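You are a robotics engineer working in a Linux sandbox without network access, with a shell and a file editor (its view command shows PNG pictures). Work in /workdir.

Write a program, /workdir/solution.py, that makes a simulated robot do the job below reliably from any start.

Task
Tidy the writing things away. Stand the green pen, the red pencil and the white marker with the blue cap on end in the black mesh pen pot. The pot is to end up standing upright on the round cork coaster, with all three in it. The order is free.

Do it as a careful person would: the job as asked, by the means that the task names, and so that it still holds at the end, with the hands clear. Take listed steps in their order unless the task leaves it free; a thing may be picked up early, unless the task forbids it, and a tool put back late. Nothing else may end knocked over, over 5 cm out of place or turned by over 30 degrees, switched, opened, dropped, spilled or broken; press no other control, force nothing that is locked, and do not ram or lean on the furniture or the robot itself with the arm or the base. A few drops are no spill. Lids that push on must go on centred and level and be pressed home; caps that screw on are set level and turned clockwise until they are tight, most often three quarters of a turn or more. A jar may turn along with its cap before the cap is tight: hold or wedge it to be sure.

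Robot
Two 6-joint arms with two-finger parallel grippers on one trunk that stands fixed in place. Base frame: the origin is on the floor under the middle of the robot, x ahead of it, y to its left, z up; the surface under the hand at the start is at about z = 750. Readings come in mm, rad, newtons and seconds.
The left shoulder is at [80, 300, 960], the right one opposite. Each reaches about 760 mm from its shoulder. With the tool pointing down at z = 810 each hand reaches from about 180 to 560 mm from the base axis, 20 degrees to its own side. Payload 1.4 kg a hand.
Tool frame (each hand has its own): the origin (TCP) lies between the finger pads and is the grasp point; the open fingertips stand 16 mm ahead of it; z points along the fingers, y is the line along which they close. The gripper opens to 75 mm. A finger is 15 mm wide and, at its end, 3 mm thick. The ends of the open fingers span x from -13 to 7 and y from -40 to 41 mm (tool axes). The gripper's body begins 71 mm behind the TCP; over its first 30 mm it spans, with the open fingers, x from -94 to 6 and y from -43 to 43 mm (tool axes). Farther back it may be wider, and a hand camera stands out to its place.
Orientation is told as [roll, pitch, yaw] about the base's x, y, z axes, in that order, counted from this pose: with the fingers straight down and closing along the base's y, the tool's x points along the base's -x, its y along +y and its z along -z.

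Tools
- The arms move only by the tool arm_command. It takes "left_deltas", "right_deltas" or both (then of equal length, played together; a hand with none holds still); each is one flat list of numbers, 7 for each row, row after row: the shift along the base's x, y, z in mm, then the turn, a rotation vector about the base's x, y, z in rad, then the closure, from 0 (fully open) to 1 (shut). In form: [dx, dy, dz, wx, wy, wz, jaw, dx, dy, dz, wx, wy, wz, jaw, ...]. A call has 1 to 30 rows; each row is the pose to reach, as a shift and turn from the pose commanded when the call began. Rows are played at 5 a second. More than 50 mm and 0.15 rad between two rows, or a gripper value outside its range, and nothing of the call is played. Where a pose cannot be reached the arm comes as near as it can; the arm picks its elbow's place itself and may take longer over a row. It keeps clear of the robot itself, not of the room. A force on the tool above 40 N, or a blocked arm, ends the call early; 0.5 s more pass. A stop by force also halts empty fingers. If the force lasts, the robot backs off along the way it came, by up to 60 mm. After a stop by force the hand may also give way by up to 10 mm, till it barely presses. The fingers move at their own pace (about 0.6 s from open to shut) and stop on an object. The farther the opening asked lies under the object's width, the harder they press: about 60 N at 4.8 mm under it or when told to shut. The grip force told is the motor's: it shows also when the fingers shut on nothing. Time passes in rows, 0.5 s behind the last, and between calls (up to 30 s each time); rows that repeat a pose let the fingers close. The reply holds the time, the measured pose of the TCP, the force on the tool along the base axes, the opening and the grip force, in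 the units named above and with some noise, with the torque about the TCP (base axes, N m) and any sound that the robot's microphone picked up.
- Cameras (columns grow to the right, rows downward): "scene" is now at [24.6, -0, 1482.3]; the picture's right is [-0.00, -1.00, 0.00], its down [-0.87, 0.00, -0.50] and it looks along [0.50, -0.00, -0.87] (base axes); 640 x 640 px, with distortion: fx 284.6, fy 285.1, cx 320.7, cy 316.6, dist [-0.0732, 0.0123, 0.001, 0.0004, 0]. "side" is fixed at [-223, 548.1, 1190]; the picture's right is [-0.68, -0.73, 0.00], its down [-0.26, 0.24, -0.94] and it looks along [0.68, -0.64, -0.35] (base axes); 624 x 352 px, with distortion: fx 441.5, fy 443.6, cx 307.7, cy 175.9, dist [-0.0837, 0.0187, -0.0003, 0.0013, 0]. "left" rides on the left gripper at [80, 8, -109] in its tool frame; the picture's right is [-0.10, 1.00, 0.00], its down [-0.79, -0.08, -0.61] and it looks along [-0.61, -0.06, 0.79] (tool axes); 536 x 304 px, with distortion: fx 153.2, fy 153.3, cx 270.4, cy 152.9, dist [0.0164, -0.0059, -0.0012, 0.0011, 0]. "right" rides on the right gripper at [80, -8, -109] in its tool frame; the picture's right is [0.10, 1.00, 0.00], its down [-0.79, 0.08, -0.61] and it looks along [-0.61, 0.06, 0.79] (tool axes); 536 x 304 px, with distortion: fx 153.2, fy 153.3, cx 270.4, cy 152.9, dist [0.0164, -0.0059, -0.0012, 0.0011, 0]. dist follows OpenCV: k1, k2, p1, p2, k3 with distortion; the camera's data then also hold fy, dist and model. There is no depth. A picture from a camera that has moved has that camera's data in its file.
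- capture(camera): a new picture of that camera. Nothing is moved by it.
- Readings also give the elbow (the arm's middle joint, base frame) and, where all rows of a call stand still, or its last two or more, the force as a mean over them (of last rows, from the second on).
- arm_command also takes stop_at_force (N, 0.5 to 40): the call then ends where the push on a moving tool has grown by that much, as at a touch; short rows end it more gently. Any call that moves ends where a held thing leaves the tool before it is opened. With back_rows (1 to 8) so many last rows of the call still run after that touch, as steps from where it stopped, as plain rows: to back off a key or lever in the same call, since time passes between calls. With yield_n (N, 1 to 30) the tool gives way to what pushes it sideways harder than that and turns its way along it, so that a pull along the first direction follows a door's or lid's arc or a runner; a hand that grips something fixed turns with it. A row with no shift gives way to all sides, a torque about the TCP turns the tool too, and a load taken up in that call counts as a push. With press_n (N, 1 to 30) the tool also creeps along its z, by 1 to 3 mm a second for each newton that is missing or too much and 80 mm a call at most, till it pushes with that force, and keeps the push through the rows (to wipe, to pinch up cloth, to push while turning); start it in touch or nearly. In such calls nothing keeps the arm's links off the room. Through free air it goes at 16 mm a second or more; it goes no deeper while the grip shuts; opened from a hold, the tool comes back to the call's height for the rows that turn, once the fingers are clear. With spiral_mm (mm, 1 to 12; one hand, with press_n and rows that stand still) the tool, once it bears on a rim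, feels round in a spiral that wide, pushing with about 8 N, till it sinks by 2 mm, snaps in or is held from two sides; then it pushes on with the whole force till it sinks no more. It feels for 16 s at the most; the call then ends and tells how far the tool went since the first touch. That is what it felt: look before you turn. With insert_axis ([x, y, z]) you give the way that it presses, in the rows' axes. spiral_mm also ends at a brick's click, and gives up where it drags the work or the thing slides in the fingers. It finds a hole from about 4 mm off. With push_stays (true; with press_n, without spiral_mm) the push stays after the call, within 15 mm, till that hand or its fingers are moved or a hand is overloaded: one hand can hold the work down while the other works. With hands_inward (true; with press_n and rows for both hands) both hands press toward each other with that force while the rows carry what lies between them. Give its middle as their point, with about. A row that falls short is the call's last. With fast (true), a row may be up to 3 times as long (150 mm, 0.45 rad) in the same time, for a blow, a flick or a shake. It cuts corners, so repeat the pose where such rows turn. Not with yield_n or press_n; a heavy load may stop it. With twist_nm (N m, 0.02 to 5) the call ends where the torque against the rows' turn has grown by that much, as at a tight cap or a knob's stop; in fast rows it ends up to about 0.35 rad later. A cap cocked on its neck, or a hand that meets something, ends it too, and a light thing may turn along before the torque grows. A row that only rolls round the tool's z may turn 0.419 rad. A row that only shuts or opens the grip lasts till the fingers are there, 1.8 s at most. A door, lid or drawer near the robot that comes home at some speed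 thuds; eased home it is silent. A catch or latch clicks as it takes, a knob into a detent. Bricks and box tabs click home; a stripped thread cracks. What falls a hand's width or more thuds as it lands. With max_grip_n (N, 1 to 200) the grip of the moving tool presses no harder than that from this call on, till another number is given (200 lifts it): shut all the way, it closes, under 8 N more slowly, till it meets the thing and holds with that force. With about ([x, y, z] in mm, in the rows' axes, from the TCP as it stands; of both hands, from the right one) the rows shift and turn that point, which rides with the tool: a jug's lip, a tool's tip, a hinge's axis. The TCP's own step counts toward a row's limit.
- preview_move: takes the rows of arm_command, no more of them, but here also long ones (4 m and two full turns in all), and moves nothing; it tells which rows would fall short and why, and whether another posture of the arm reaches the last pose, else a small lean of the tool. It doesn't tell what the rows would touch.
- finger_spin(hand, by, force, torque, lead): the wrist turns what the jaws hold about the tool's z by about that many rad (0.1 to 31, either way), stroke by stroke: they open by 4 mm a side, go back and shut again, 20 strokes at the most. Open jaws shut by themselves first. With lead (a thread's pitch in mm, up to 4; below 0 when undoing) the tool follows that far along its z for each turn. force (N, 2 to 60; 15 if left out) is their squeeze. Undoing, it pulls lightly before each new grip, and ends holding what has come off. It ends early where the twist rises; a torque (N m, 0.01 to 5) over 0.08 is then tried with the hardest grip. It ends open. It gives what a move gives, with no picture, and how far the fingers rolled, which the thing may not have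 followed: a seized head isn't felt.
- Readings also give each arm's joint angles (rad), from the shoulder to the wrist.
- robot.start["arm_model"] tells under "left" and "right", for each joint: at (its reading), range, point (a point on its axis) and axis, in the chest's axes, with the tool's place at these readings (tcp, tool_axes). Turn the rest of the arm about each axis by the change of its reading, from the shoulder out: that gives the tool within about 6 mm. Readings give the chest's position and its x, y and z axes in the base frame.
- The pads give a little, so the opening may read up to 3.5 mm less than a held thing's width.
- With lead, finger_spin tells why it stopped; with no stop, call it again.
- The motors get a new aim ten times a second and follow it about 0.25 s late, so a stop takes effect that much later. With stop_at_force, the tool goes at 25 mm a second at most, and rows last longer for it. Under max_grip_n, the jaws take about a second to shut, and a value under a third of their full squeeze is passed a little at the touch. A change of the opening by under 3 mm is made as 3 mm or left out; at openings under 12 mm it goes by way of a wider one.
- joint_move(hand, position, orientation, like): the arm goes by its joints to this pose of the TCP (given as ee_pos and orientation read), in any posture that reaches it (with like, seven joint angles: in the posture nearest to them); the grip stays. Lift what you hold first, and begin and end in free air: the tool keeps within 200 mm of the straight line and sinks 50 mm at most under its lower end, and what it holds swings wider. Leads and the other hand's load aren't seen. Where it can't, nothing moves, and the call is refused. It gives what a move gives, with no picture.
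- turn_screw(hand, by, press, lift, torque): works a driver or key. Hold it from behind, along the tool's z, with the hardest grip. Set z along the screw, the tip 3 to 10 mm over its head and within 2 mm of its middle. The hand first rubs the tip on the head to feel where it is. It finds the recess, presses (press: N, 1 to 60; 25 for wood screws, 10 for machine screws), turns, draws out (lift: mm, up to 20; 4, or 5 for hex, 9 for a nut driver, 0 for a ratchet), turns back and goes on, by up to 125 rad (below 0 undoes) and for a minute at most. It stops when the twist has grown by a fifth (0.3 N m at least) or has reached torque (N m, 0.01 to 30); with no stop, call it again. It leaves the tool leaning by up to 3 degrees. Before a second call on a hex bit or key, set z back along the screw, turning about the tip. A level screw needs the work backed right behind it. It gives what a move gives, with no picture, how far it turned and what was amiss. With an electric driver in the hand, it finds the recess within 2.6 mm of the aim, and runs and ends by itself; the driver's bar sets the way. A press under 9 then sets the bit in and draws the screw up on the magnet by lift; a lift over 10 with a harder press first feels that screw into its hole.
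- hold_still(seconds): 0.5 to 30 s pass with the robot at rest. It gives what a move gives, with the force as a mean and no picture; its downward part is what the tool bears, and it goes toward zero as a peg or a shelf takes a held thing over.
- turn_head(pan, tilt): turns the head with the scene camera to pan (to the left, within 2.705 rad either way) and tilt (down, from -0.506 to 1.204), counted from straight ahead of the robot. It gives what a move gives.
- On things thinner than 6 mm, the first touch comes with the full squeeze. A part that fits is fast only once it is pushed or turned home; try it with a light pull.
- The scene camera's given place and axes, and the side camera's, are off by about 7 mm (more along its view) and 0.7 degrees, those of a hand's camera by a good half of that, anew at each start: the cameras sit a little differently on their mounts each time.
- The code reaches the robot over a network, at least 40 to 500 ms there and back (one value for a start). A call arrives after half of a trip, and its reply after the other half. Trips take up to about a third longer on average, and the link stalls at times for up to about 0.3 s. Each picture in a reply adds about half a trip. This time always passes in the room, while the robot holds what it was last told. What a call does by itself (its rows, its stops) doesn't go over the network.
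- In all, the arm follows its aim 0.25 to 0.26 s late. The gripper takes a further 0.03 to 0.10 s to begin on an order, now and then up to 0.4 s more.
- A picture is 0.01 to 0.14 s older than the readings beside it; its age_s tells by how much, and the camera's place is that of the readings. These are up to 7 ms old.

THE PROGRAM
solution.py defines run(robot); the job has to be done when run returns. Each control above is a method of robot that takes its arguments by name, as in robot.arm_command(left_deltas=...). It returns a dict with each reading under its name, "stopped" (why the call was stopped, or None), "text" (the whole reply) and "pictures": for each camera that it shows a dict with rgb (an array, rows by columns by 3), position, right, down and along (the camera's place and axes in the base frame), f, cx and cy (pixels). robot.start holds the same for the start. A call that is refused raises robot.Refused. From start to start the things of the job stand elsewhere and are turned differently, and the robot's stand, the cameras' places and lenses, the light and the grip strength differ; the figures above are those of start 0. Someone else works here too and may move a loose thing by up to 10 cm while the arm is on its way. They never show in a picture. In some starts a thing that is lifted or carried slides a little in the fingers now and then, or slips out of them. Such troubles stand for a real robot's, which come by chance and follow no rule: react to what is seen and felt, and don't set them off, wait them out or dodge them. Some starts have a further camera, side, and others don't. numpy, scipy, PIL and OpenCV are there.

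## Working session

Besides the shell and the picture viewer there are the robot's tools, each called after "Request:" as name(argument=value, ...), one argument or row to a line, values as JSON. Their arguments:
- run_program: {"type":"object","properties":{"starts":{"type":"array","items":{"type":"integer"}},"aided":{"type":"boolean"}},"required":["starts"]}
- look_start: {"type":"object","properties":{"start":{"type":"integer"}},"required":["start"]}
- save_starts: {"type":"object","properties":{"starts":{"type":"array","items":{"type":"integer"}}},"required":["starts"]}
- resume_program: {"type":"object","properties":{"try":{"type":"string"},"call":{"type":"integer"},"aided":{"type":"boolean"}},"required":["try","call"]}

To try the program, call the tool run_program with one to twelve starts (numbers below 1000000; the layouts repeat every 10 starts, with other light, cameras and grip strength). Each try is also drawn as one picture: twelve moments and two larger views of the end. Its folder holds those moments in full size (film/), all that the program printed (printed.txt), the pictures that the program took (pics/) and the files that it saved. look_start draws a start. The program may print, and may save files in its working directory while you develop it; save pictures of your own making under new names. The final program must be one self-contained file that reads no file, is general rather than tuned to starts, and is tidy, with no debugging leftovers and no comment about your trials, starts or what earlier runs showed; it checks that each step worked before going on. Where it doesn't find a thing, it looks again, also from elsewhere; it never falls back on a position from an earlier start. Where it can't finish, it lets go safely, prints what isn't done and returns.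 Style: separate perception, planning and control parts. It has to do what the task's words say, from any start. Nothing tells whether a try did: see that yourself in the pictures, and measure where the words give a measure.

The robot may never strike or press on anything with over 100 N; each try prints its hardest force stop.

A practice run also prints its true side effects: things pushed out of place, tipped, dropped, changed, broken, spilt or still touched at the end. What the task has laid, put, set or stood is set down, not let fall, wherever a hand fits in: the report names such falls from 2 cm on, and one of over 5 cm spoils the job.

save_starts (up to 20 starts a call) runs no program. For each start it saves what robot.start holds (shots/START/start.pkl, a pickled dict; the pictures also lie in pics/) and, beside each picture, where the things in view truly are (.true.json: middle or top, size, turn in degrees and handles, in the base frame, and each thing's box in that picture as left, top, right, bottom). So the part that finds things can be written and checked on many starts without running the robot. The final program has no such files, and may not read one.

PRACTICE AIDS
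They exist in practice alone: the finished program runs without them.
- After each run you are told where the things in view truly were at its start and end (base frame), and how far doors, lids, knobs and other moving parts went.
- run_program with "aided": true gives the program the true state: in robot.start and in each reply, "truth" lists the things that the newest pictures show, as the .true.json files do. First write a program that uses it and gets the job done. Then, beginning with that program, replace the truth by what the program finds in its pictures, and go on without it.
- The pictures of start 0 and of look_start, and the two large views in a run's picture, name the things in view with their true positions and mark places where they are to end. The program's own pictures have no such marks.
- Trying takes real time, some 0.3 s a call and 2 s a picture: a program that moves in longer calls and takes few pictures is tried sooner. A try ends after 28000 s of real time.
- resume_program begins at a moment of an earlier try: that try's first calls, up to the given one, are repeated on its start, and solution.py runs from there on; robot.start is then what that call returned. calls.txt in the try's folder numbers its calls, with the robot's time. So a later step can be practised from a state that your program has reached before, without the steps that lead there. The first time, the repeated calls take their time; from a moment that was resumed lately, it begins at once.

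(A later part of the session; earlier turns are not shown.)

Request:
run_program(
  starts=[47,48,49,50,51,52,53,54,55,56,57,58],
  aided=true,
)

```text
start 47: the program ran to its end; ended at 293 s after 145 calls; force stops 0; side effects: none; picture: runs/018_start47/film.png
truly, at the start (base frame, mm): pencil middle [344.0, -162.0, 754.0], turned 105.0 degrees; pen pot middle [302.0, 82.0, 799.0], turned -92.0 degrees; pen middle [306.0, 224.0, 755.0], turned -108.0 degrees; marker pen middle [424.0, 330.0, 759.0], turned 31.0 degrees; coaster middle [464.0, -116.0, 753.0], turned -31.0 degrees; microfibre cloth middle [383.0, -382.0, 751.0], its own corners [[285.0, -298.0, 751.0], [298.0, -475.0, 751.0], [475.0, -463.0, 751.0], [462.0, -287.0, 751.0]], 100% lying open; forward arrow key middle [669.0, 329.0, 776.0], slid to -0.0 (shut 0.0, open 3.0); down arrow key middle [669.0, 348.0, 776.0], slid to -0.0 (shut 0.0, open 3.0); back arrow key middle [669.0, 367.0, 776.0], slid to -0.0 (shut 0.0, open 3.0); foam windscreen middle [660.0, 375.0, 1011.0], turned -88.0 degrees; microphone middle [687.0, 379.0, 953.0], turned to -0.0 degrees (shut 0.0, open -45.0); fn key middle [669.0, 396.0, 776.0], slid to -0.0 (shut 0.0, open 3.0); up arrow key middle [688.0, 348.0, 778.0], slid to -0.0 (shut 0.0, open 3.0); menu key middle [669.0, 420.0, 776.0], slid to -0.0 (shut 0.0, open 3.0); second shift key middle [688.0, 387.0, 778.0], slid to -0.0 (shut 0.0, open 3.0); second alt key middle [669.0, 444.0, 776.0], slid to -0.0 (shut 0.0, open 3.0)
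truly, at the end (base frame, mm): pencil middle [446.0, -108.0, 834.0], turned -162.0 degrees; pen pot middle [465.0, -115.0, 805.0], turned -41.0 degrees; pen middle [463.0, -127.0, 820.0], turned 150.0 degrees; marker pen middle [478.0, -120.0, 824.0], turned 148.0 degrees; coaster middle [464.0, -116.0, 753.0], turned -31.0 degrees; microfibre cloth middle [383.0, -382.0, 751.0], its own corners [[285.0, -298.0, 751.0], [298.0, -475.0, 751.0], [475.0, -463.0, 751.0], [462.0, -287.0, 751.0]], 100% lying open; foam windscreen middle [660.0, 375.0, 1011.0], turned -88.0 degrees; microphone middle [687.0, 379.0, 953.0], turned to -0.0 degrees (shut 0.0, open -45.0); forward arrow key middle [669.0, 329.0, 776.0], slid to -0.0 (shut 0.0, open 3.0); down arrow key middle [669.0, 348.0, 776.0], slid to -0.0 (shut 0.0, open 3.0); back arrow key middle [669.0, 367.0, 776.0], slid to -0.0 (shut 0.0, open 3.0)
truly, parts that move: forward arrow key slides from 0 (shut) to 3 (open) mm: -0 at the start, -0 to -0 on the way, -0 at the end; down arrow key slides from 0 (shut) to 3 (open) mm: -0 at the start, -0 to -0 on the way, -0 at the end; back arrow key slides from 0 (shut) to 3 (open) mm: -0 at the start, -0 to -0 on the way, -0 at the end; microphone turns from 0 (shut) to -45 (open) degrees: -0 at the start, -0 to -0 on the way, -0 at the end; fn key slides from 0 (shut) to 3 (open) mm: -0 at the start, -0 to -0 on the way, -0 at the end; up arrow key slides from 0 (shut) to 3 (open) mm: -0 at the start, -0 to -0 on the way, -0 at the end; menu key slides from 0 (shut) to 3 (open) mm: -0 at the start, -0 to -0 on the way, -0 at the end; second shift key slides from 0 (shut) to 3 (open) mm: -0 at the start, -0 to -0 on the way, -0 at the end
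[10 t=8] pot_rod left marker
[37 t=70] pot_rod left pen
[65 t=137] pot_rod right pencil
[91 t=203] carry_pot left 
Done: all three stand in the pot, the pot on the coaster.
calls 146 clock 291.4 cpu 94

start 48: the program ran to its end; ended at 275 s after 131 calls; force stops 0; side effects: none; picture: runs/018_start48/film.png
truly, at the start (base frame, mm): pencil middle [350.0, -97.0, 754.0], turned -44.0 degrees; pen pot middle [321.0, 65.0, 799.0], turned 18.0 degrees; pen middle [269.0, 218.0, 755.0], turned 98.0 degrees; marker pen middle [420.0, 222.0, 759.0], turned -51.0 degrees; coaster middle [474.0, 48.0, 753.0], turned -102.0 degrees; microfibre cloth middle [383.0, -382.0, 751.0], its own corners [[285.0, -298.0, 751.0], [298.0, -475.0, 751.0], [475.0, -463.0, 751.0], [462.0, -287.0, 751.0]], 100% lying open; forward arrow key middle [669.0, 329.0, 776.0], slid to -0.0 (shut 0.0, open 3.0); down arrow key middle [669.0, 348.0, 776.0], slid to -0.0 (shut 0.0, open 3.0); back arrow key middle [669.0, 367.0, 776.0], slid to -0.0 (shut 0.0, open 3.0); foam windscreen middle [660.0, 375.0, 1011.0], turned -88.0 degrees; microphone middle [687.0, 379.0, 953.0], turned to -0.0 degrees (shut 0.0, open -45.0); fn key middle [669.0, 396.0, 776.0], slid to -0.0 (shut 0.0, open 3.0); up arrow key middle [688.0, 348.0, 778.0], slid to -0.0 (shut 0.0, open 3.0); menu key middle [669.0, 420.0, 776.0], slid to -0.0 (shut 0.0, open 3.0); second shift key middle [688.0, 387.0, 778.0], slid to -0.0 (shut 0.0, open 3.0); second alt key middle [669.0, 444.0, 776.0], slid to -0.0 (shut 0.0, open 3.0)
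truly, at the end (base frame, mm): pencil middle [495.0, 56.0, 834.0], turned 63.0 degrees; pen pot middle [475.0, 48.0, 805.0], turned 17.0 degrees; pen middle [467.0, 38.0, 820.0], turned -66.0 degrees; marker pen middle [481.0, 59.0, 824.0], turned -119.0 degrees; coaster middle [474.0, 48.0, 753.0], turned -102.0 degrees; microfibre cloth middle [383.0, -382.0, 751.0], its own corners [[285.0, -298.0, 751.0], [298.0, -475.0, 751.0], [475.0, -463.0, 751.0], [462.0, -287.0, 751.0]], 100% lying open; foam windscreen middle [660.0, 375.0, 1011.0], turned -88.0 degrees; microphone middle [687.0, 379.0, 953.0], turned to -0.0 degrees (shut 0.0, open -45.0); forward arrow key middle [669.0, 329.0, 776.0], slid to -0.0 (shut 0.0, open 3.0); down arrow key middle [669.0, 348.0, 776.0], slid to -0.0 (shut 0.0, open 3.0); back arrow key middle [669.0, 367.0, 776.0], slid to -0.0 (shut 0.0, open 3.0)
truly, parts that move: forward arrow key slides from 0 (shut) to 3 (open) mm: -0 at the start, -0 to -0 on the way, -0 at the end; down arrow key slides from 0 (shut) to 3 (open) mm: -0 at the start, -0 to -0 on the way, -0 at the end; back arrow key slides from 0 (shut) to 3 (open) mm: -0 at the start, -0 to -0 on the way, -0 at the end; microphone turns from 0 (shut) to -45 (open) degrees: -0 at the start, -0 to -0 on the way, -0 at the end; fn key slides from 0 (shut) to 3 (open) mm: -0 at the start, -0 to -0 on the way, -0 at the end; up arrow key slides from 0 (shut) to 3 (open) mm: -0 at the start, -0 to -0 on the way, -0 at the end; menu key slides from 0 (shut) to 3 (open) mm: -0 at the start, -0 to -0 on the way, -0 at the end; second shift key slides from 0 (shut) to 3 (open) mm: -0 at the start, -0 to -0 on the way, -0 at the end
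[10 t=8] pot_rod left marker
[38 t=72] pot_rod left pen
[65 t=138] pot_rod right pencil
[92 t=202] carry_pot left 
Done: all three stand in the pot, the pot on the coaster.
calls 132 clock 273.1 cpu 90

start 49: the program ran to its end; ended at 297 s after 144 calls; force stops 0; side effects: none; picture: runs/018_start49/film.png
truly, at the start (base frame, mm): pencil middle [417.0, -224.0, 754.0], turned 170.0 degrees; pen pot middle [519.0, 48.0, 799.0], turned 6.0 degrees; pen middle [389.0, 300.0, 755.0], turned 69.0 degrees; marker pen middle [564.0, 284.0, 759.0], turned 117.0 degrees; coaster middle [556.0, -93.0, 753.0], turned 163.0 degrees; microfibre cloth middle [483.0, -432.0, 751.0], its own corners [[385.0, -348.0, 751.0], [398.0, -525.0, 751.0], [575.0, -513.0, 751.0], [562.0, -337.0, 751.0]], 100% lying open; foam windscreen middle [760.0, 325.0, 1011.0], turned -88.0 degrees; down arrow key middle [769.0, 298.0, 776.0], slid to -0.0 (shut 0.0, open 3.0); back arrow key middle [769.0, 317.0, 776.0], slid to -0.0 (shut 0.0, open 3.0); forward arrow key middle [769.0, 279.0, 776.0], slid to -0.0 (shut 0.0, open 3.0); fn key middle [769.0, 346.0, 776.0], slid to -0.0 (shut 0.0, open 3.0); menu key middle [769.0, 370.0, 776.0], slid to -0.0 (shut 0.0, open 3.0); microphone middle [787.0, 329.0, 953.0], turned to -0.0 degrees (shut 0.0, open -45.0); second alt key middle [769.0, 394.0, 776.0], slid to -0.0 (shut 0.0, open 3.0); up arrow key middle [788.0, 298.0, 778.0], slid to -0.0 (shut 0.0, open 3.0); second shift key middle [788.0, 337.0, 778.0], slid to -0.0 (shut 0.0, open 3.0)
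truly, at the end (base frame, mm): pencil middle [556.0, -72.0, 832.0], turned -117.0 degrees; pen pot middle [560.0, -90.0, 805.0], turned 16.0 degrees; pen middle [548.0, -88.0, 820.0], turned -76.0 degrees; marker pen middle [567.0, -82.0, 823.0], turned -20.0 degrees; coaster middle [556.0, -93.0, 753.0], turned 163.0 degrees; microfibre cloth middle [483.0, -432.0, 751.0], its own corners [[385.0, -348.0, 751.0], [398.0, -525.0, 751.0], [575.0, -513.0, 751.0], [562.0, -337.0, 751.0]], 100% lying open
truly, parts that move: down arrow key slides from 0 (shut) to 3 (open) mm: -0 at the start, -0 to -0 on the way, -0 at the end; back arrow key slides from 0 (shut) to 3 (open) mm: -0 at the start, -0 to -0 on the way, -0 at the end; forward arrow key slides from 0 (shut) to 3 (open) mm: -0 at the start, -0 to -0 on the way, -0 at the end; fn key slides from 0 (shut) to 3 (open) mm: -0 at the start, -0 to -0 on the way, -0 at the end; menu key slides from 0 (shut) to 3 (open) mm: -0 at the start, -0 to -0 on the way, -0 at the end; microphone turns from 0 (shut) to -45 (open) degrees: -0 at the start, -0 to -0 on the way, -0 at the end; second alt key slides from 0 (shut) to 3 (open) mm: -0 at the start, -0 to -0 on the way, -0 at the end; up arrow key slides from 0 (shut) to 3 (open) mm: -0 at the start, -0 to -0 on the way, -0 at the end
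[10 t=8] pot_rod left marker
[40 t=78] pot_rod left pen
[68 t=146] pot_rod right pencil
[97 t=215] carry_pot right 
Done: all three stand in the pot, the pot on the coaster.
calls 145 clock 296.0 cpu 91

start 50: the program ran to its end; ended at 530 s after 224 calls; force stops 0; side effects: none; picture: runs/018_start50/film.png
truly, at the start (base frame, mm): pencil middle [371.0, -96.0, 754.0], turned -65.0 degrees; pen pot middle [546.0, 120.0, 799.0], turned 89.0 degrees; pen middle [341.0, 214.0, 755.0], turned -96.0 degrees; marker pen middle [426.0, 228.0, 759.0], turned 119.0 degrees; coaster middle [507.0, -149.0, 753.0], turned 166.0 degrees; microfibre cloth middle [433.0, -382.0, 751.0], its own corners [[335.0, -298.0, 751.0], [348.0, -475.0, 751.0], [525.0, -463.0, 751.0], [512.0, -287.0, 751.0]], 100% lying open; forward arrow key middle [719.0, 329.0, 776.0], slid to -0.0 (shut 0.0, open 3.0); down arrow key middle [719.0, 348.0, 776.0], slid to -0.0 (shut 0.0, open 3.0); foam windscreen middle [710.0, 375.0, 1011.0], turned -88.0 degrees; back arrow key middle [719.0, 367.0, 776.0], slid to -0.0 (shut 0.0, open 3.0); fn key middle [719.0, 396.0, 776.0], slid to -0.0 (shut 0.0, open 3.0); microphone middle [737.0, 379.0, 953.0], turned to -0.0 degrees (shut 0.0, open -45.0); menu key middle [719.0, 420.0, 776.0], slid to -0.0 (shut 0.0, open 3.0); up arrow key middle [738.0, 348.0, 778.0], slid to -0.0 (shut 0.0, open 3.0); second shift key middle [738.0, 387.0, 778.0], slid to -0.0 (shut 0.0, open 3.0); second alt key middle [719.0, 444.0, 776.0], slid to -0.0 (shut 0.0, open 3.0)
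truly, at the end (base frame, mm): pencil middle [520.0, -164.0, 831.0], turned 145.0 degrees; pen pot middle [512.0, -149.0, 805.0], turned 66.0 degrees; pen middle [524.0, -143.0, 819.0], turned -92.0 degrees; marker pen middle [511.0, -136.0, 825.0], turned 112.0 degrees; coaster middle [507.0, -149.0, 753.0], turned 166.0 degrees; microfibre cloth middle [433.0, -382.0, 751.0], its own corners [[335.0, -298.0, 751.0], [348.0, -475.0, 751.0], [525.0, -463.0, 751.0], [512.0, -287.0, 751.0]], 100% lying open; foam windscreen middle [710.0, 375.0, 1011.0], turned -88.0 degrees
truly, parts that move: forward arrow key slides from 0 (shut) to 3 (open) mm: -0 at the start, -0 to -0 on the way, -0 at the end; down arrow key slides from 0 (shut) to 3 (open) mm: -0 at the start, -0 to -0 on the way, -0 at the end; back arrow key slides from 0 (shut) to 3 (open) mm: -0 at the start, -0 to -0 on the way, -0 at the end; fn key slides from 0 (shut) to 3 (open) mm: -0 at the start, -0 to -0 on the way, -0 at the end; microphone turns from 0 (shut) to -45 (open) degrees: -0 at the start, -0 to -0 on the way, -0 at the end; menu key slides from 0 (shut) to 3 (open) mm: -0 at the start, -0 to -0 on the way, -0 at the end; up arrow key slides from 0 (shut) to 3 (open) mm: -0 at the start, -0 to -0 on the way, -0 at the end; second shift key slides from 0 (shut) to 3 (open) mm: -0 at the start, -0 to -0 on the way, -0 at the end
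[10 t=9] pot_rod left marker
[45 t=95] pot_rod left pen
[75 t=169] pot_rod right pencil
[107 t=250] carry_pot left 
Trying again: the pot drags, or has slid in the fingers
[139 t=325] carry_pot left 
Trying again: the pot does not hang firmly in the fingers
[167 t=393] carry_pot right 
Done: all three stand in the pot, the pot on the coaster.
calls 225 clock 530.1 cpu 150

start 51: the program ran to its end; ended at 338 s after 148 calls; force stops 0; side effects: none; picture: runs/018_start51/film.png
truly, at the start (base frame, mm): pencil middle [354.0, -206.0, 754.0], turned 10.0 degrees; pen pot middle [468.0, 88.0, 799.0], turned 165.0 degrees; pen middle [349.0, 159.0, 755.0], turned 177.0 degrees; marker pen middle [463.0, 297.0, 759.0], turned -15.0 degrees; coaster middle [446.0, -99.0, 753.0], turned -103.0 degrees; microfibre cloth middle [383.0, -382.0, 751.0], its own corners [[285.0, -298.0, 751.0], [298.0, -475.0, 751.0], [475.0, -463.0, 751.0], [462.0, -287.0, 751.0]], 100% lying open; forward arrow key middle [669.0, 329.0, 776.0], slid to -0.0 (shut 0.0, open 3.0); down arrow key middle [669.0, 348.0, 776.0], slid to -0.0 (shut 0.0, open 3.0); back arrow key middle [669.0, 367.0, 776.0], slid to -0.0 (shut 0.0, open 3.0); foam windscreen middle [660.0, 375.0, 1011.0], turned -88.0 degrees; microphone middle [687.0, 379.0, 953.0], turned to -0.0 degrees (shut 0.0, open -45.0); fn key middle [669.0, 396.0, 776.0], slid to -0.0 (shut 0.0, open 3.0); up arrow key middle [688.0, 348.0, 778.0], slid to -0.0 (shut 0.0, open 3.0); menu key middle [669.0, 420.0, 776.0], slid to -0.0 (shut 0.0, open 3.0); second shift key middle [688.0, 387.0, 778.0], slid to -0.0 (shut 0.0, open 3.0); second alt key middle [669.0, 444.0, 776.0], slid to -0.0 (shut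 0.0, open 3.0)
truly, at the end (base frame, mm): pencil middle [448.0, -126.0, 838.0], turned -26.0 degrees; pen pot middle [445.0, -99.0, 805.0], turned 108.0 degrees; pen middle [451.0, -103.0, 819.0], turned -58.0 degrees; marker pen middle [467.0, -101.0, 826.0], turned 143.0 degrees; coaster middle [446.0, -99.0, 753.0], turned -103.0 degrees; microfibre cloth middle [383.0, -382.0, 751.0], its own corners [[285.0, -298.0, 751.0], [298.0, -475.0, 751.0], [475.0, -463.0, 751.0], [462.0, -287.0, 751.0]], 100% lying open; foam windscreen middle [660.0, 375.0, 1011.0], turned -88.0 degrees; microphone middle [687.0, 379.0, 953.0], turned to -0.0 degrees (shut 0.0, open -45.0); forward arrow key middle [669.0, 329.0, 776.0], slid to -0.0 (shut 0.0, open 3.0); down arrow key middle [669.0, 348.0, 776.0], slid to -0.0 (shut 0.0, open 3.0); back arrow key middle [669.0, 367.0, 776.0], slid to -0.0 (shut 0.0, open 3.0); fn key middle [669.0, 396.0, 776.0], slid to -0.0 (shut 0.0, open 3.0); spray bottle trigger middle [687.0, -536.0, 975.0], turned to -0.0 degrees (shut 0.0, open 20.0)
truly, parts that move: forward arrow key slides from 0 (shut) to 3 (open) mm: -0 at the start, -0 to -0 on the way, -0 at the end; down arrow key slides from 0 (shut) to 3 (open) mm: -0 at the start, -0 to -0 on the way, -0 at the end; back arrow key slides from 0 (shut) to 3 (open) mm: -0 at the start, -0 to -0 on the way, -0 at the end; microphone turns from 0 (shut) to -45 (open) degrees: -0 at the start, -0 to -0 on the way, -0 at the end; fn key slides from 0 (shut) to 3 (open) mm: -0 at the start, -0 to -0 on the way, -0 at the end; up arrow key slides from 0 (shut) to 3 (open) mm: -0 at the start, -0 to -0 on the way, -0 at the end; menu key slides from 0 (shut) to 3 (open) mm: -0 at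 the start, -0 to -0 on the way, -0 at the end; second shift key slides from 0 (shut) to 3 (open) mm: -0 at the start, -0 to -0 on the way, -0 at the end
[10 t=9] pot_rod left marker
[41 t=86] pot_rod right pen
[72 t=168] pot_rod right pencil
[108 t=252] carry_pot left 
Done: all three stand in the pot, the pot on the coaster.
calls 149 clock 335.5 cpu 101

start 52: the program ran to its end; ended at 430 s after 179 calls; force stops 0; side effects: none; picture: runs/018_start52/film.png
truly, at the start (base frame, mm): pencil middle [453.0, -184.0, 754.0], turned -37.0 degrees; pen pot middle [479.0, -2.0, 799.0], turned -164.0 degrees; pen middle [479.0, 299.0, 755.0], turned -90.0 degrees; marker pen middle [560.0, 225.0, 759.0], turned 107.0 degrees; coaster middle [613.0, -177.0, 753.0], turned 147.0 degrees; microfibre cloth middle [533.0, -432.0, 751.0], its own corners [[435.0, -348.0, 751.0], [448.0, -525.0, 751.0], [625.0, -513.0, 751.0], [612.0, -337.0, 751.0]], 100% lying open; foam windscreen middle [810.0, 325.0, 1011.0], turned -88.0 degrees; down arrow key middle [819.0, 298.0, 776.0], slid to -0.0 (shut 0.0, open 3.0); back arrow key middle [819.0, 317.0, 776.0], slid to -0.0 (shut 0.0, open 3.0); forward arrow key middle [819.0, 279.0, 776.0], slid to -0.0 (shut 0.0, open 3.0); fn key middle [819.0, 346.0, 776.0], slid to -0.0 (shut 0.0, open 3.0); menu key middle [819.0, 370.0, 776.0], slid to -0.0 (shut 0.0, open 3.0); second alt key middle [819.0, 394.0, 776.0], slid to -0.0 (shut 0.0, open 3.0); microphone middle [837.0, 329.0, 953.0], turned to -0.0 degrees (shut 0.0, open -45.0)
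truly, at the end (base frame, mm): pencil middle [634.0, -182.0, 832.0], turned -22.0 degrees; pen pot middle [618.0, -180.0, 805.0], turned -152.0 degrees; pen middle [623.0, -187.0, 818.0], turned -21.0 degrees; marker pen middle [616.0, -201.0, 827.0], turned 87.0 degrees; coaster middle [614.0, -177.0, 753.0], turned 147.0 degrees; microfibre cloth middle [533.0, -432.0, 751.0], its own corners [[435.0, -348.0, 751.0], [448.0, -525.0, 751.0], [625.0, -513.0, 751.0], [612.0, -337.0, 751.0]], 100% lying open
truly, parts that move: down arrow key slides from 0 (shut) to 3 (open) mm: -0 at the start, -0 to -0 on the way, -0 at the end; back arrow key slides from 0 (shut) to 3 (open) mm: -0 at the start, -0 to -0 on the way, -0 at the end; forward arrow key slides from 0 (shut) to 3 (open) mm: -0 at the start, -0 to -0 on the way, -0 at the end; fn key slides from 0 (shut) to 3 (open) mm: -0 at the start, -0 to -0 on the way, -0 at the end; menu key slides from 0 (shut) to 3 (open) mm: -0 at the start, -0 to -0 on the way, -0 at the end; second alt key slides from 0 (shut) to 3 (open) mm: -0 at the start, -0 to -0 on the way, -0 at the end; microphone turns from 0 (shut) to -45 (open) degrees: -0 at the start, -0 to -0 on the way, -0 at the end; up arrow key slides from 0 (shut) to 3 (open) mm: -0 at the start, -0 to -0 on the way, -0 at the end
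[10 t=10] pot_rod left marker
Trying again: the marker is not where it was
[20 t=44] pot_rod left pen
[47 t=113] pot_rod right pencil
[75 t=184] shift_rod left marker
[87 t=221] lay left marker
[99 t=250] pot_rod left marker
[127 t=328] carry_pot right 
Done: all three stand in the pot, the pot on the coaster.
calls 180 clock 427.7 cpu 114

start 53: the program ran to its end; ended at 406 s after 173 calls; force stops 0; side effects: none; picture: runs/018_start53/film.png
truly, at the start (base frame, mm): pencil middle [572.0, -168.0, 754.0], turned -80.0 degrees; pen pot middle [430.0, -10.0, 799.0], turned -120.0 degrees; pen middle [359.0, 126.0, 755.0], turned 103.0 degrees; marker pen middle [444.0, 219.0, 759.0], turned -60.0 degrees; coaster middle [522.0, 95.0, 753.0], turned 150.0 degrees; forward arrow key middle [453.0, 423.0, 776.0], slid to -0.0 (shut 0.0, open 3.0); down arrow key middle [439.0, 436.0, 776.0], slid to -0.0 (shut 0.0, open 3.0); microphone middle [430.0, 471.0, 953.0], turned to -0.0 degrees (shut 0.0, open -45.0); back arrow key middle [426.0, 450.0, 776.0], slid to -0.0 (shut 0.0, open 3.0); up arrow key middle [453.0, 450.0, 778.0], slid to -0.0 (shut 0.0, open 3.0); foam windscreen middle [414.0, 449.0, 1011.0], turned -43.0 degrees; fn key middle [405.0, 470.0, 776.0], slid to -0.0 (shut 0.0, open 3.0); second shift key middle [425.0, 477.0, 778.0], slid to -0.0 (shut 0.0, open 3.0); menu key middle [388.0, 487.0, 776.0], slid to -0.0 (shut 0.0, open 3.0); pgdn key middle [495.0, 466.0, 781.0], slid to -0.0 (shut 0.0, open 3.0); enter key middle [442.0, 487.0, 780.0], slid to -0.0 (shut 0.0, open 3.0)
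truly, at the end (base frame, mm): pencil middle [539.0, 108.0, 835.0], turned -25.0 degrees; pen pot middle [518.0, 99.0, 805.0], turned -126.0 degrees; pen middle [520.0, 86.0, 820.0], turned -20.0 degrees; marker pen middle [524.0, 101.0, 821.0], turned -25.0 degrees; coaster middle [522.0, 95.0, 753.0], turned 150.0 degrees; foam windscreen middle [414.0, 449.0, 1011.0], turned -43.0 degrees; microphone middle [430.0, 471.0, 953.0], turned to -0.0 degrees (shut 0.0, open -45.0); back arrow key middle [426.0, 450.0, 776.0], slid to -0.0 (shut 0.0, open 3.0); down arrow key middle [439.0, 436.0, 776.0], slid to -0.0 (shut 0.0, open 3.0); forward arrow key middle [453.0, 423.0, 776.0], slid to -0.0 (shut 0.0, open 3.0); fn key middle [405.0, 470.0, 776.0], slid to -0.0 (shut 0.0, open 3.0); menu key middle [388.0, 487.0, 776.0], slid to -0.0 (shut 0.0, open 3.0); second alt key middle [371.0, 504.0, 776.0], slid to -0.0 (shut 0.0, open 3.0); up arrow key middle [453.0, 450.0, 778.0], slid to -0.0 (shut 0.0, open 3.0); second shift key middle [425.0, 477.0, 778.0], slid to -0.0 (shut 0.0, open 3.0); slash key middle [400.0, 502.0, 778.0], slid to -0.0 (shut 0.0, open 3.0)
truly, parts that move: forward arrow key slides from 0 (shut) to 3 (open) mm: -0 at the start, -0 to -0 on the way, -0 at the end; down arrow key slides from 0 (shut) to 3 (open) mm: -0 at the start, -0 to -0 on the way, -0 at the end; microphone turns from 0 (shut) to -45 (open) degrees: -0 at the start, -0 to -0 on the way, -0 at the end; back arrow key slides from 0 (shut) to 3 (open) mm: -0 at the start, -0 to -0 on the way, -0 at the end; up arrow key slides from 0 (shut) to 3 (open) mm: -0 at the start, -0 to -0 on the way, -0 at the end; fn key slides from 0 (shut) to 3 (open) mm: -0 at the start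, -0 to -0 on the way, -0 at the end; second shift key slides from 0 (shut) to 3 (open) mm: -0 at the start, -0 to -0 on the way, -0 at the end; menu key slides from 0 (shut) to 3 (open) mm: -0 at the start, -0 to -0 on the way, -0 at the end
[10 t=9] pot_rod left marker
[38 t=78] pot_rod left pen
[67 t=151] shift_rod right pencil
[77 t=181] lay right pencil
[91 t=223] pot_rod left pencil
[121 t=300] carry_pot left 
Done: all three stand in the pot, the pot on the coaster.
calls 174 clock 403.2 cpu 102

start 54: the program ran to its end; ended at 358 s after 152 calls; force stops 0; side effects: none; picture: runs/018_start54/film.png
truly, at the start (base frame, mm): pencil middle [445.0, -219.0, 754.0], turned -100.0 degrees; pen pot middle [396.0, -29.0, 799.0], turned 74.0 degrees; pen middle [525.0, 224.0, 755.0], turned 11.0 degrees; marker pen middle [520.0, 56.0, 759.0], turned 52.0 degrees; coaster middle [539.0, -157.0, 753.0], turned 8.0 degrees; microfibre cloth middle [483.0, -432.0, 751.0], its own corners [[385.0, -348.0, 751.0], [398.0, -525.0, 751.0], [575.0, -513.0, 751.0], [562.0, -337.0, 751.0]], 100% lying open; foam windscreen middle [760.0, 325.0, 1011.0], turned -88.0 degrees; down arrow key middle [769.0, 298.0, 776.0], slid to -0.0 (shut 0.0, open 3.0); back arrow key middle [769.0, 317.0, 776.0], slid to -0.0 (shut 0.0, open 3.0); forward arrow key middle [769.0, 279.0, 776.0], slid to -0.0 (shut 0.0, open 3.0); fn key middle [769.0, 346.0, 776.0], slid to -0.0 (shut 0.0, open 3.0); menu key middle [769.0, 370.0, 776.0], slid to -0.0 (shut 0.0, open 3.0); microphone middle [787.0, 329.0, 953.0], turned to -0.0 degrees (shut 0.0, open -45.0); second alt key middle [769.0, 394.0, 776.0], slid to -0.0 (shut 0.0, open 3.0); up arrow key middle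 [788.0, 298.0, 778.0], slid to -0.0 (shut 0.0, open 3.0); second shift key middle [788.0, 337.0, 778.0], slid to -0.0 (shut 0.0, open 3.0)
truly, at the end (base frame, mm): pencil middle [531.0, -142.0, 833.0], turned 79.0 degrees; pen pot middle [537.0, -159.0, 805.0], turned 79.0 degrees; pen middle [540.0, -147.0, 819.0], turned -173.0 degrees; marker pen middle [544.0, -170.0, 824.0], turned 97.0 degrees; coaster middle [539.0, -157.0, 753.0], turned 8.0 degrees; microfibre cloth middle [483.0, -432.0, 751.0], its own corners [[385.0, -348.0, 751.0], [398.0, -525.0, 751.0], [575.0, -513.0, 751.0], [562.0, -337.0, 751.0]], 100% lying open
truly, parts that move: down arrow key slides from 0 (shut) to 3 (open) mm: -0 at the start, -0 to -0 on the way, -0 at the end; back arrow key slides from 0 (shut) to 3 (open) mm: -0 at the start, -0 to -0 on the way, -0 at the end; forward arrow key slides from 0 (shut) to 3 (open) mm: -0 at the start, -0 to -0 on the way, -0 at the end; fn key slides from 0 (shut) to 3 (open) mm: -0 at the start, -0 to -0 on the way, -0 at the end; menu key slides from 0 (shut) to 3 (open) mm: -0 at the start, -0 to -0 on the way, -0 at the end; microphone turns from 0 (shut) to -45 (open) degrees: -0 at the start, -0 to -0 on the way, -0 at the end; second alt key slides from 0 (shut) to 3 (open) mm: -0 at the start, -0 to -0 on the way, -0 at the end; up arrow key slides from 0 (shut) to 3 (open) mm: -0 at the start, -0 to -0 on the way, -0 at the end
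[10 t=9] pot_rod left marker
Trying again: the marker is not where it was
[20 t=38] pot_rod left marker
[48 t=108] pot_rod left pen
[76 t=182] pot_rod right pencil
[103 t=258] carry_pot right 
Done: all three stand in the pot, the pot on the coaster.
calls 153 clock 355.5 cpu 100

start 55: the program ran to its end; ended at 306 s after 140 calls; force stops 0; side effects: none; picture: runs/018_start55/film.png
truly, at the start (base frame, mm): pencil middle [314.0, -138.0, 754.0], turned -45.0 degrees; pen pot middle [401.0, 81.0, 799.0], turned -15.0 degrees; pen middle [304.0, 140.0, 755.0], turned -99.0 degrees; marker pen middle [494.0, 133.0, 759.0], turned -82.0 degrees; coaster middle [465.0, -193.0, 753.0], turned -156.0 degrees; microfibre cloth middle [383.0, -432.0, 751.0], its own corners [[285.0, -348.0, 751.0], [298.0, -525.0, 751.0], [475.0, -513.0, 751.0], [462.0, -337.0, 751.0]], 100% lying open; foam windscreen middle [660.0, 325.0, 1011.0], turned -88.0 degrees; down arrow key middle [669.0, 298.0, 776.0], slid to -0.0 (shut 0.0, open 3.0); back arrow key middle [669.0, 317.0, 776.0], slid to -0.0 (shut 0.0, open 3.0); forward arrow key middle [669.0, 279.0, 776.0], slid to -0.0 (shut 0.0, open 3.0); fn key middle [669.0, 346.0, 776.0], slid to -0.0 (shut 0.0, open 3.0); microphone middle [687.0, 329.0, 953.0], turned to -0.0 degrees (shut 0.0, open -45.0); menu key middle [669.0, 370.0, 776.0], slid to -0.0 (shut 0.0, open 3.0); second alt key middle [669.0, 394.0, 776.0], slid to -0.0 (shut 0.0, open 3.0); up arrow key middle [688.0, 298.0, 778.0], slid to -0.0 (shut 0.0, open 3.0); second shift key middle [688.0, 337.0, 778.0], slid to -0.0 (shut 0.0, open 3.0)
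truly, at the end (base frame, mm): pencil middle [455.0, -183.0, 831.0], turned -70.0 degrees; pen pot middle [465.0, -196.0, 805.0], turned -29.0 degrees; pen middle [466.0, -185.0, 820.0], turned 25.0 degrees; marker pen middle [472.0, -205.0, 823.0], turned 68.0 degrees; coaster middle [465.0, -193.0, 753.0], turned -156.0 degrees; microfibre cloth middle [383.0, -432.0, 751.0], its own corners [[285.0, -348.0, 751.0], [298.0, -525.0, 751.0], [475.0, -513.0, 751.0], [462.0, -337.0, 751.0]], 100% lying open; foam windscreen middle [660.0, 325.0, 1011.0], turned -88.0 degrees; microphone middle [687.0, 329.0, 953.0], turned to -0.0 degrees (shut 0.0, open -45.0); back arrow key middle [669.0, 317.0, 776.0], slid to -0.0 (shut 0.0, open 3.0); down arrow key middle [669.0, 298.0, 776.0], slid to -0.0 (shut 0.0, open 3.0); forward arrow key middle [669.0, 279.0, 776.0], slid to -0.0 (shut 0.0, open 3.0); fn key middle [669.0, 346.0, 776.0], slid to -0.0 (shut 0.0, open 3.0); menu key middle [669.0, 370.0, 776.0], slid to -0.0 (shut 0.0, open 3.0); second alt key middle [669.0, 394.0, 776.0], slid to -0.0 (shut 0.0, open 3.0)
truly, parts that move: down arrow key slides from 0 (shut) to 3 (open) mm: -0 at the start, -0 to -0 on the way, -0 at the end; back arrow key slides from 0 (shut) to 3 (open) mm: -0 at the start, -0 to -0 on the way, -0 at the end; forward arrow key slides from 0 (shut) to 3 (open) mm: -0 at the start, -0 to -0 on the way, -0 at the end; fn key slides from 0 (shut) to 3 (open) mm: -0 at the start, -0 to -0 on the way, -0 at the end; microphone turns from 0 (shut) to -45 (open) degrees: -0 at the start, -0 to -0 on the way, -0 at the end; menu key slides from 0 (shut) to 3 (open) mm: -0 at the start, -0 to -0 on the way, -0 at the end; second alt key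 slides from 0 (shut) to 3 (open) mm: -0 at the start, -0 to -0 on the way, -0 at the end; up arrow key slides from 0 (shut) to 3 (open) mm: -0 at the start, -0 to -0 on the way, -0 at the end
[10 t=8] pot_rod left marker
[38 t=78] pot_rod left pen
[66 t=147] pot_rod right pencil
[95 t=219] carry_pot right 
Done: all three stand in the pot, the pot on the coaster.
calls 141 clock 304.3 cpu 92

start 56: the program ran to its end; ended at 321 s after 132 calls; force stops 0; side effects: none; picture: runs/018_start56/film.png
truly, at the start (base frame, mm): pencil middle [422.0, -128.0, 754.0], turned 54.0 degrees; pen pot middle [421.0, 54.0, 799.0], turned 165.0 degrees; pen middle [438.0, 150.0, 755.0], turned -10.0 degrees; marker pen middle [572.0, 325.0, 759.0], turned -20.0 degrees; coaster middle [575.0, -150.0, 753.0], turned 39.0 degrees; microfibre cloth middle [483.0, -432.0, 751.0], its own corners [[385.0, -348.0, 751.0], [398.0, -525.0, 751.0], [575.0, -513.0, 751.0], [562.0, -337.0, 751.0]], 100% lying open; foam windscreen middle [760.0, 325.0, 1011.0], turned -88.0 degrees; down arrow key middle [769.0, 298.0, 776.0], slid to -0.0 (shut 0.0, open 3.0); back arrow key middle [769.0, 317.0, 776.0], slid to -0.0 (shut 0.0, open 3.0); forward arrow key middle [769.0, 279.0, 776.0], slid to -0.0 (shut 0.0, open 3.0); fn key middle [769.0, 346.0, 776.0], slid to -0.0 (shut 0.0, open 3.0); menu key middle [769.0, 370.0, 776.0], slid to -0.0 (shut 0.0, open 3.0); microphone middle [787.0, 329.0, 953.0], turned to -0.0 degrees (shut 0.0, open -45.0); second alt key middle [769.0, 394.0, 776.0], slid to -0.0 (shut 0.0, open 3.0); up arrow key middle [788.0, 298.0, 778.0], slid to -0.0 (shut 0.0, open 3.0); second shift key middle [788.0, 337.0, 778.0],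 slid to -0.0 (shut 0.0, open 3.0)
truly, at the end (base frame, mm): pencil middle [567.0, -140.0, 832.0], turned 132.0 degrees; pen pot middle [578.0, -151.0, 805.0], turned 180.0 degrees; pen middle [581.0, -139.0, 820.0], turned 19.0 degrees; marker pen middle [592.0, -151.0, 822.0], turned 116.0 degrees; coaster middle [575.0, -150.0, 753.0], turned 39.0 degrees; microfibre cloth middle [483.0, -432.0, 751.0], its own corners [[385.0, -348.0, 751.0], [398.0, -525.0, 751.0], [575.0, -513.0, 751.0], [562.0, -337.0, 751.0]], 100% lying open
truly, parts that move: down arrow key slides from 0 (shut) to 3 (open) mm: -0 at the start, -0 to -0 on the way, -0 at the end; back arrow key slides from 0 (shut) to 3 (open) mm: -0 at the start, -0 to -0 on the way, -0 at the end; forward arrow key slides from 0 (shut) to 3 (open) mm: -0 at the start, -0 to -0 on the way, -0 at the end; fn key slides from 0 (shut) to 3 (open) mm: -0 at the start, -0 to -0 on the way, -0 at the end; menu key slides from 0 (shut) to 3 (open) mm: -0 at the start, -0 to -0 on the way, -0 at the end; microphone turns from 0 (shut) to -45 (open) degrees: -0 at the start, -0 to -0 on the way, -0 at the end; second alt key slides from 0 (shut) to 3 (open) mm: -0 at the start, -0 to -0 on the way, -0 at the end; up arrow key slides from 0 (shut) to 3 (open) mm: -0 at the start, -0 to -0 on the way, -0 at the end
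[10 t=10] pot_rod left marker
[37 t=82] pot_rod left pen
[63 t=150] pot_rod right pencil
[89 t=220] carry_pot right 
Done: all three stand in the pot, the pot on the coaster.
calls 133 clock 317.9 cpu 87

start 57: the program ran to its end; ended at 413 s after 166 calls; force stops 0; side effects: none; picture: runs/018_start57/film.png
truly, at the start (base frame, mm): pencil middle [344.0, -162.0, 754.0], turned 105.0 degrees; pen pot middle [302.0, 82.0, 799.0], turned -92.0 degrees; pen middle [306.0, 224.0, 755.0], turned -108.0 degrees; marker pen middle [424.0, 330.0, 759.0], turned 31.0 degrees; coaster middle [464.0, -116.0, 753.0], turned -31.0 degrees; microfibre cloth middle [383.0, -382.0, 751.0], its own corners [[285.0, -298.0, 751.0], [298.0, -475.0, 751.0], [475.0, -463.0, 751.0], [462.0, -287.0, 751.0]], 100% lying open; forward arrow key middle [669.0, 329.0, 776.0], slid to -0.0 (shut 0.0, open 3.0); down arrow key middle [669.0, 348.0, 776.0], slid to -0.0 (shut 0.0, open 3.0); foam windscreen middle [660.0, 375.0, 1011.0], turned -88.0 degrees; back arrow key middle [669.0, 367.0, 776.0], slid to -0.0 (shut 0.0, open 3.0); microphone middle [687.0, 379.0, 953.0], turned to -0.0 degrees (shut 0.0, open -45.0); fn key middle [669.0, 396.0, 776.0], slid to -0.0 (shut 0.0, open 3.0); up arrow key middle [688.0, 348.0, 778.0], slid to -0.0 (shut 0.0, open 3.0); menu key middle [669.0, 420.0, 776.0], slid to -0.0 (shut 0.0, open 3.0); second shift key middle [688.0, 387.0, 778.0], slid to -0.0 (shut 0.0, open 3.0); second alt key middle [669.0, 444.0, 776.0], slid to -0.0 (shut 0.0, open 3.0)
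truly, at the end (base frame, mm): pencil middle [477.0, -102.0, 832.0], turned 21.0 degrees; pen pot middle [466.0, -116.0, 805.0], turned -85.0 degrees; pen middle [476.0, -126.0, 821.0], turned 59.0 degrees; marker pen middle [462.0, -127.0, 824.0], turned 52.0 degrees; coaster middle [464.0, -116.0, 753.0], turned -31.0 degrees; microfibre cloth middle [383.0, -382.0, 751.0], its own corners [[285.0, -298.0, 751.0], [298.0, -475.0, 751.0], [475.0, -463.0, 751.0], [462.0, -287.0, 751.0]], 100% lying open; foam windscreen middle [660.0, 375.0, 1011.0], turned -88.0 degrees; microphone middle [687.0, 379.0, 953.0], turned to -0.0 degrees (shut 0.0, open -45.0); forward arrow key middle [669.0, 329.0, 776.0], slid to -0.0 (shut 0.0, open 3.0); down arrow key middle [669.0, 348.0, 776.0], slid to -0.0 (shut 0.0, open 3.0); back arrow key middle [669.0, 367.0, 776.0], slid to -0.0 (shut 0.0, open 3.0); fn key middle [669.0, 396.0, 776.0], slid to -0.0 (shut 0.0, open 3.0); menu key middle [669.0, 420.0, 776.0], slid to -0.0 (shut 0.0, open 3.0)
truly, parts that move: forward arrow key slides from 0 (shut) to 3 (open) mm: -0 at the start, -0 to -0 on the way, -0 at the end; down arrow key slides from 0 (shut) to 3 (open) mm: -0 at the start, -0 to -0 on the way, -0 at the end; back arrow key slides from 0 (shut) to 3 (open) mm: -0 at the start, -0 to -0 on the way, -0 at the end; microphone turns from 0 (shut) to -45 (open) degrees: -0 at the start, -0 to -0 on the way, -0 at the end; fn key slides from 0 (shut) to 3 (open) mm: -0 at the start, -0 to -0 on the way, -0 at the end; up arrow key slides from 0 (shut) to 3 (open) mm: -0 at the start, -0 to -0 on the way, -0 at the end; menu key slides from 0 (shut) to 3 (open) mm: -0 at the start, -0 to -0 on the way, -0 at the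 end; second shift key slides from 0 (shut) to 3 (open) mm: -0 at the start, -0 to -0 on the way, -0 at the end
[10 t=9] pot_rod left marker
[36 t=72] pot_rod left pen
Trying again: the left arm was stopped: stopped in row 6 (left hand): the held thing left the tool; the commanded pose is now the measured one
[53 t=117] pot_rod left pen
[80 t=187] pot_rod right pencil
Trying again: the pencil is not where it was
[90 t=217] pot_rod right pencil
[117 t=286] carry_pot right 
Done: all three stand in the pot, the pot on the coaster.
calls 167 clock 412.8 cpu 125

start 58: the program ran to its end; ended at 307 s after 145 calls; force stops 0; side effects: none; picture: runs/018_start58/film.png
truly, at the start (base frame, mm): pencil middle [350.0, -97.0, 754.0], turned -44.0 degrees; pen pot middle [321.0, 65.0, 799.0], turned 18.0 degrees; pen middle [269.0, 218.0, 755.0], turned 98.0 degrees; marker pen middle [420.0, 222.0, 759.0], turned -51.0 degrees; coaster middle [474.0, 48.0, 753.0], turned -102.0 degrees; microfibre cloth middle [383.0, -382.0, 751.0], its own corners [[285.0, -298.0, 751.0], [298.0, -475.0, 751.0], [475.0, -463.0, 751.0], [462.0, -287.0, 751.0]], 100% lying open; forward arrow key middle [669.0, 329.0, 776.0], slid to -0.0 (shut 0.0, open 3.0); down arrow key middle [669.0, 348.0, 776.0], slid to -0.0 (shut 0.0, open 3.0); back arrow key middle [669.0, 367.0, 776.0], slid to -0.0 (shut 0.0, open 3.0); foam windscreen middle [660.0, 375.0, 1011.0], turned -88.0 degrees; microphone middle [687.0, 379.0, 953.0], turned to -0.0 degrees (shut 0.0, open -45.0); fn key middle [669.0, 396.0, 776.0], slid to -0.0 (shut 0.0, open 3.0); up arrow key middle [688.0, 348.0, 778.0], slid to -0.0 (shut 0.0, open 3.0); menu key middle [669.0, 420.0, 776.0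], slid to -0.0 (shut 0.0, open 3.0); second shift key middle [688.0, 387.0, 778.0], slid to -0.0 (shut 0.0, open 3.0); second alt key middle [669.0, 444.0, 776.0], slid to -0.0 (shut 0.0, open 3.0)
truly, at the end (base frame, mm): pencil middle [499.0, 59.0, 834.0], turned 68.0 degrees; pen pot middle [480.0, 50.0, 805.0], turned 30.0 degrees; pen middle [477.0, 38.0, 819.0], turned -42.0 degrees; marker pen middle [486.0, 62.0, 823.0], turned -108.0 degrees; coaster middle [474.0, 48.0, 753.0], turned -103.0 degrees; microfibre cloth middle [383.0, -382.0, 751.0], its own corners [[285.0, -298.0, 751.0], [298.0, -475.0, 751.0], [475.0, -463.0, 751.0], [462.0, -287.0, 751.0]], 100% lying open; foam windscreen middle [660.0, 375.0, 1011.0], turned -88.0 degrees; microphone middle [687.0, 379.0, 953.0], turned to -0.0 degrees (shut 0.0, open -45.0); forward arrow key middle [669.0, 329.0, 776.0], slid to -0.0 (shut 0.0, open 3.0); down arrow key middle [669.0, 348.0, 776.0], slid to -0.0 (shut 0.0, open 3.0); back arrow key middle [669.0, 367.0, 776.0], slid to -0.0 (shut 0.0, open 3.0); fn key middle [669.0, 396.0, 776.0], slid to -0.0 (shut 0.0, open 3.0)
truly, parts that move: forward arrow key slides from 0 (shut) to 3 (open) mm: -0 at the start, -0 to -0 on the way, -0 at the end; down arrow key slides from 0 (shut) to 3 (open) mm: -0 at the start, -0 to -0 on the way, -0 at the end; back arrow key slides from 0 (shut) to 3 (open) mm: -0 at the start, -0 to -0 on the way, -0 at the end; microphone turns from 0 (shut) to -45 (open) degrees: -0 at the start, -0 to -0 on the way, -0 at the end; fn key slides from 0 (shut) to 3 (open) mm: -0 at the start, -0 to -0 on the way, -0 at the end; up arrow key slides from 0 (shut) to 3 (open) mm: -0 at the start, -0 to -0 on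 the way, -0 at the end; menu key slides from 0 (shut) to 3 (open) mm: -0 at the start, -0 to -0 on the way, -0 at the end; second shift key slides from 0 (shut) to 3 (open) mm: -0 at the start, -0 to -0 on the way, -0 at the end
[10 t=8] pot_rod left marker
[38 t=76] pot_rod left pen
[69 t=148] pot_rod right pencil
[99 t=216] carry_pot right 
Done: all three stand in the pot, the pot on the coaster.
calls 146 clock 304.9 cpu 97
```

```bash
cd /workdir && ls && wc -l src/*.py && cat dev/build.py && ls tries 2>/dev/null | tail -20
```

```text
dev
pics
runs
shots
solution.py
src
start0
   263 src/a_base.py
   170 src/a_model.py
   150 src/b_view.py
   180 src/c_desk.py
   320 src/d_things.py
    75 src/e_calib.py
   462 src/f_plan.py
   236 src/g_control.py
   449 src/h_job.py
  2305 total
import glob,sys
def source(extra=None,upto='z'):
    s=''.join(open(f).read() for f in sorted(glob.glob('/workdir/src/*.py')) if f.split('/')[-1][0]<=upto)
    if extra: s+='\n\n'+open(extra).read()
    return s
if __name__=='__main__':
    open('/workdir/solution.py','w').write(source(sys.argv[1] if len(sys.argv)>1 else None))
```

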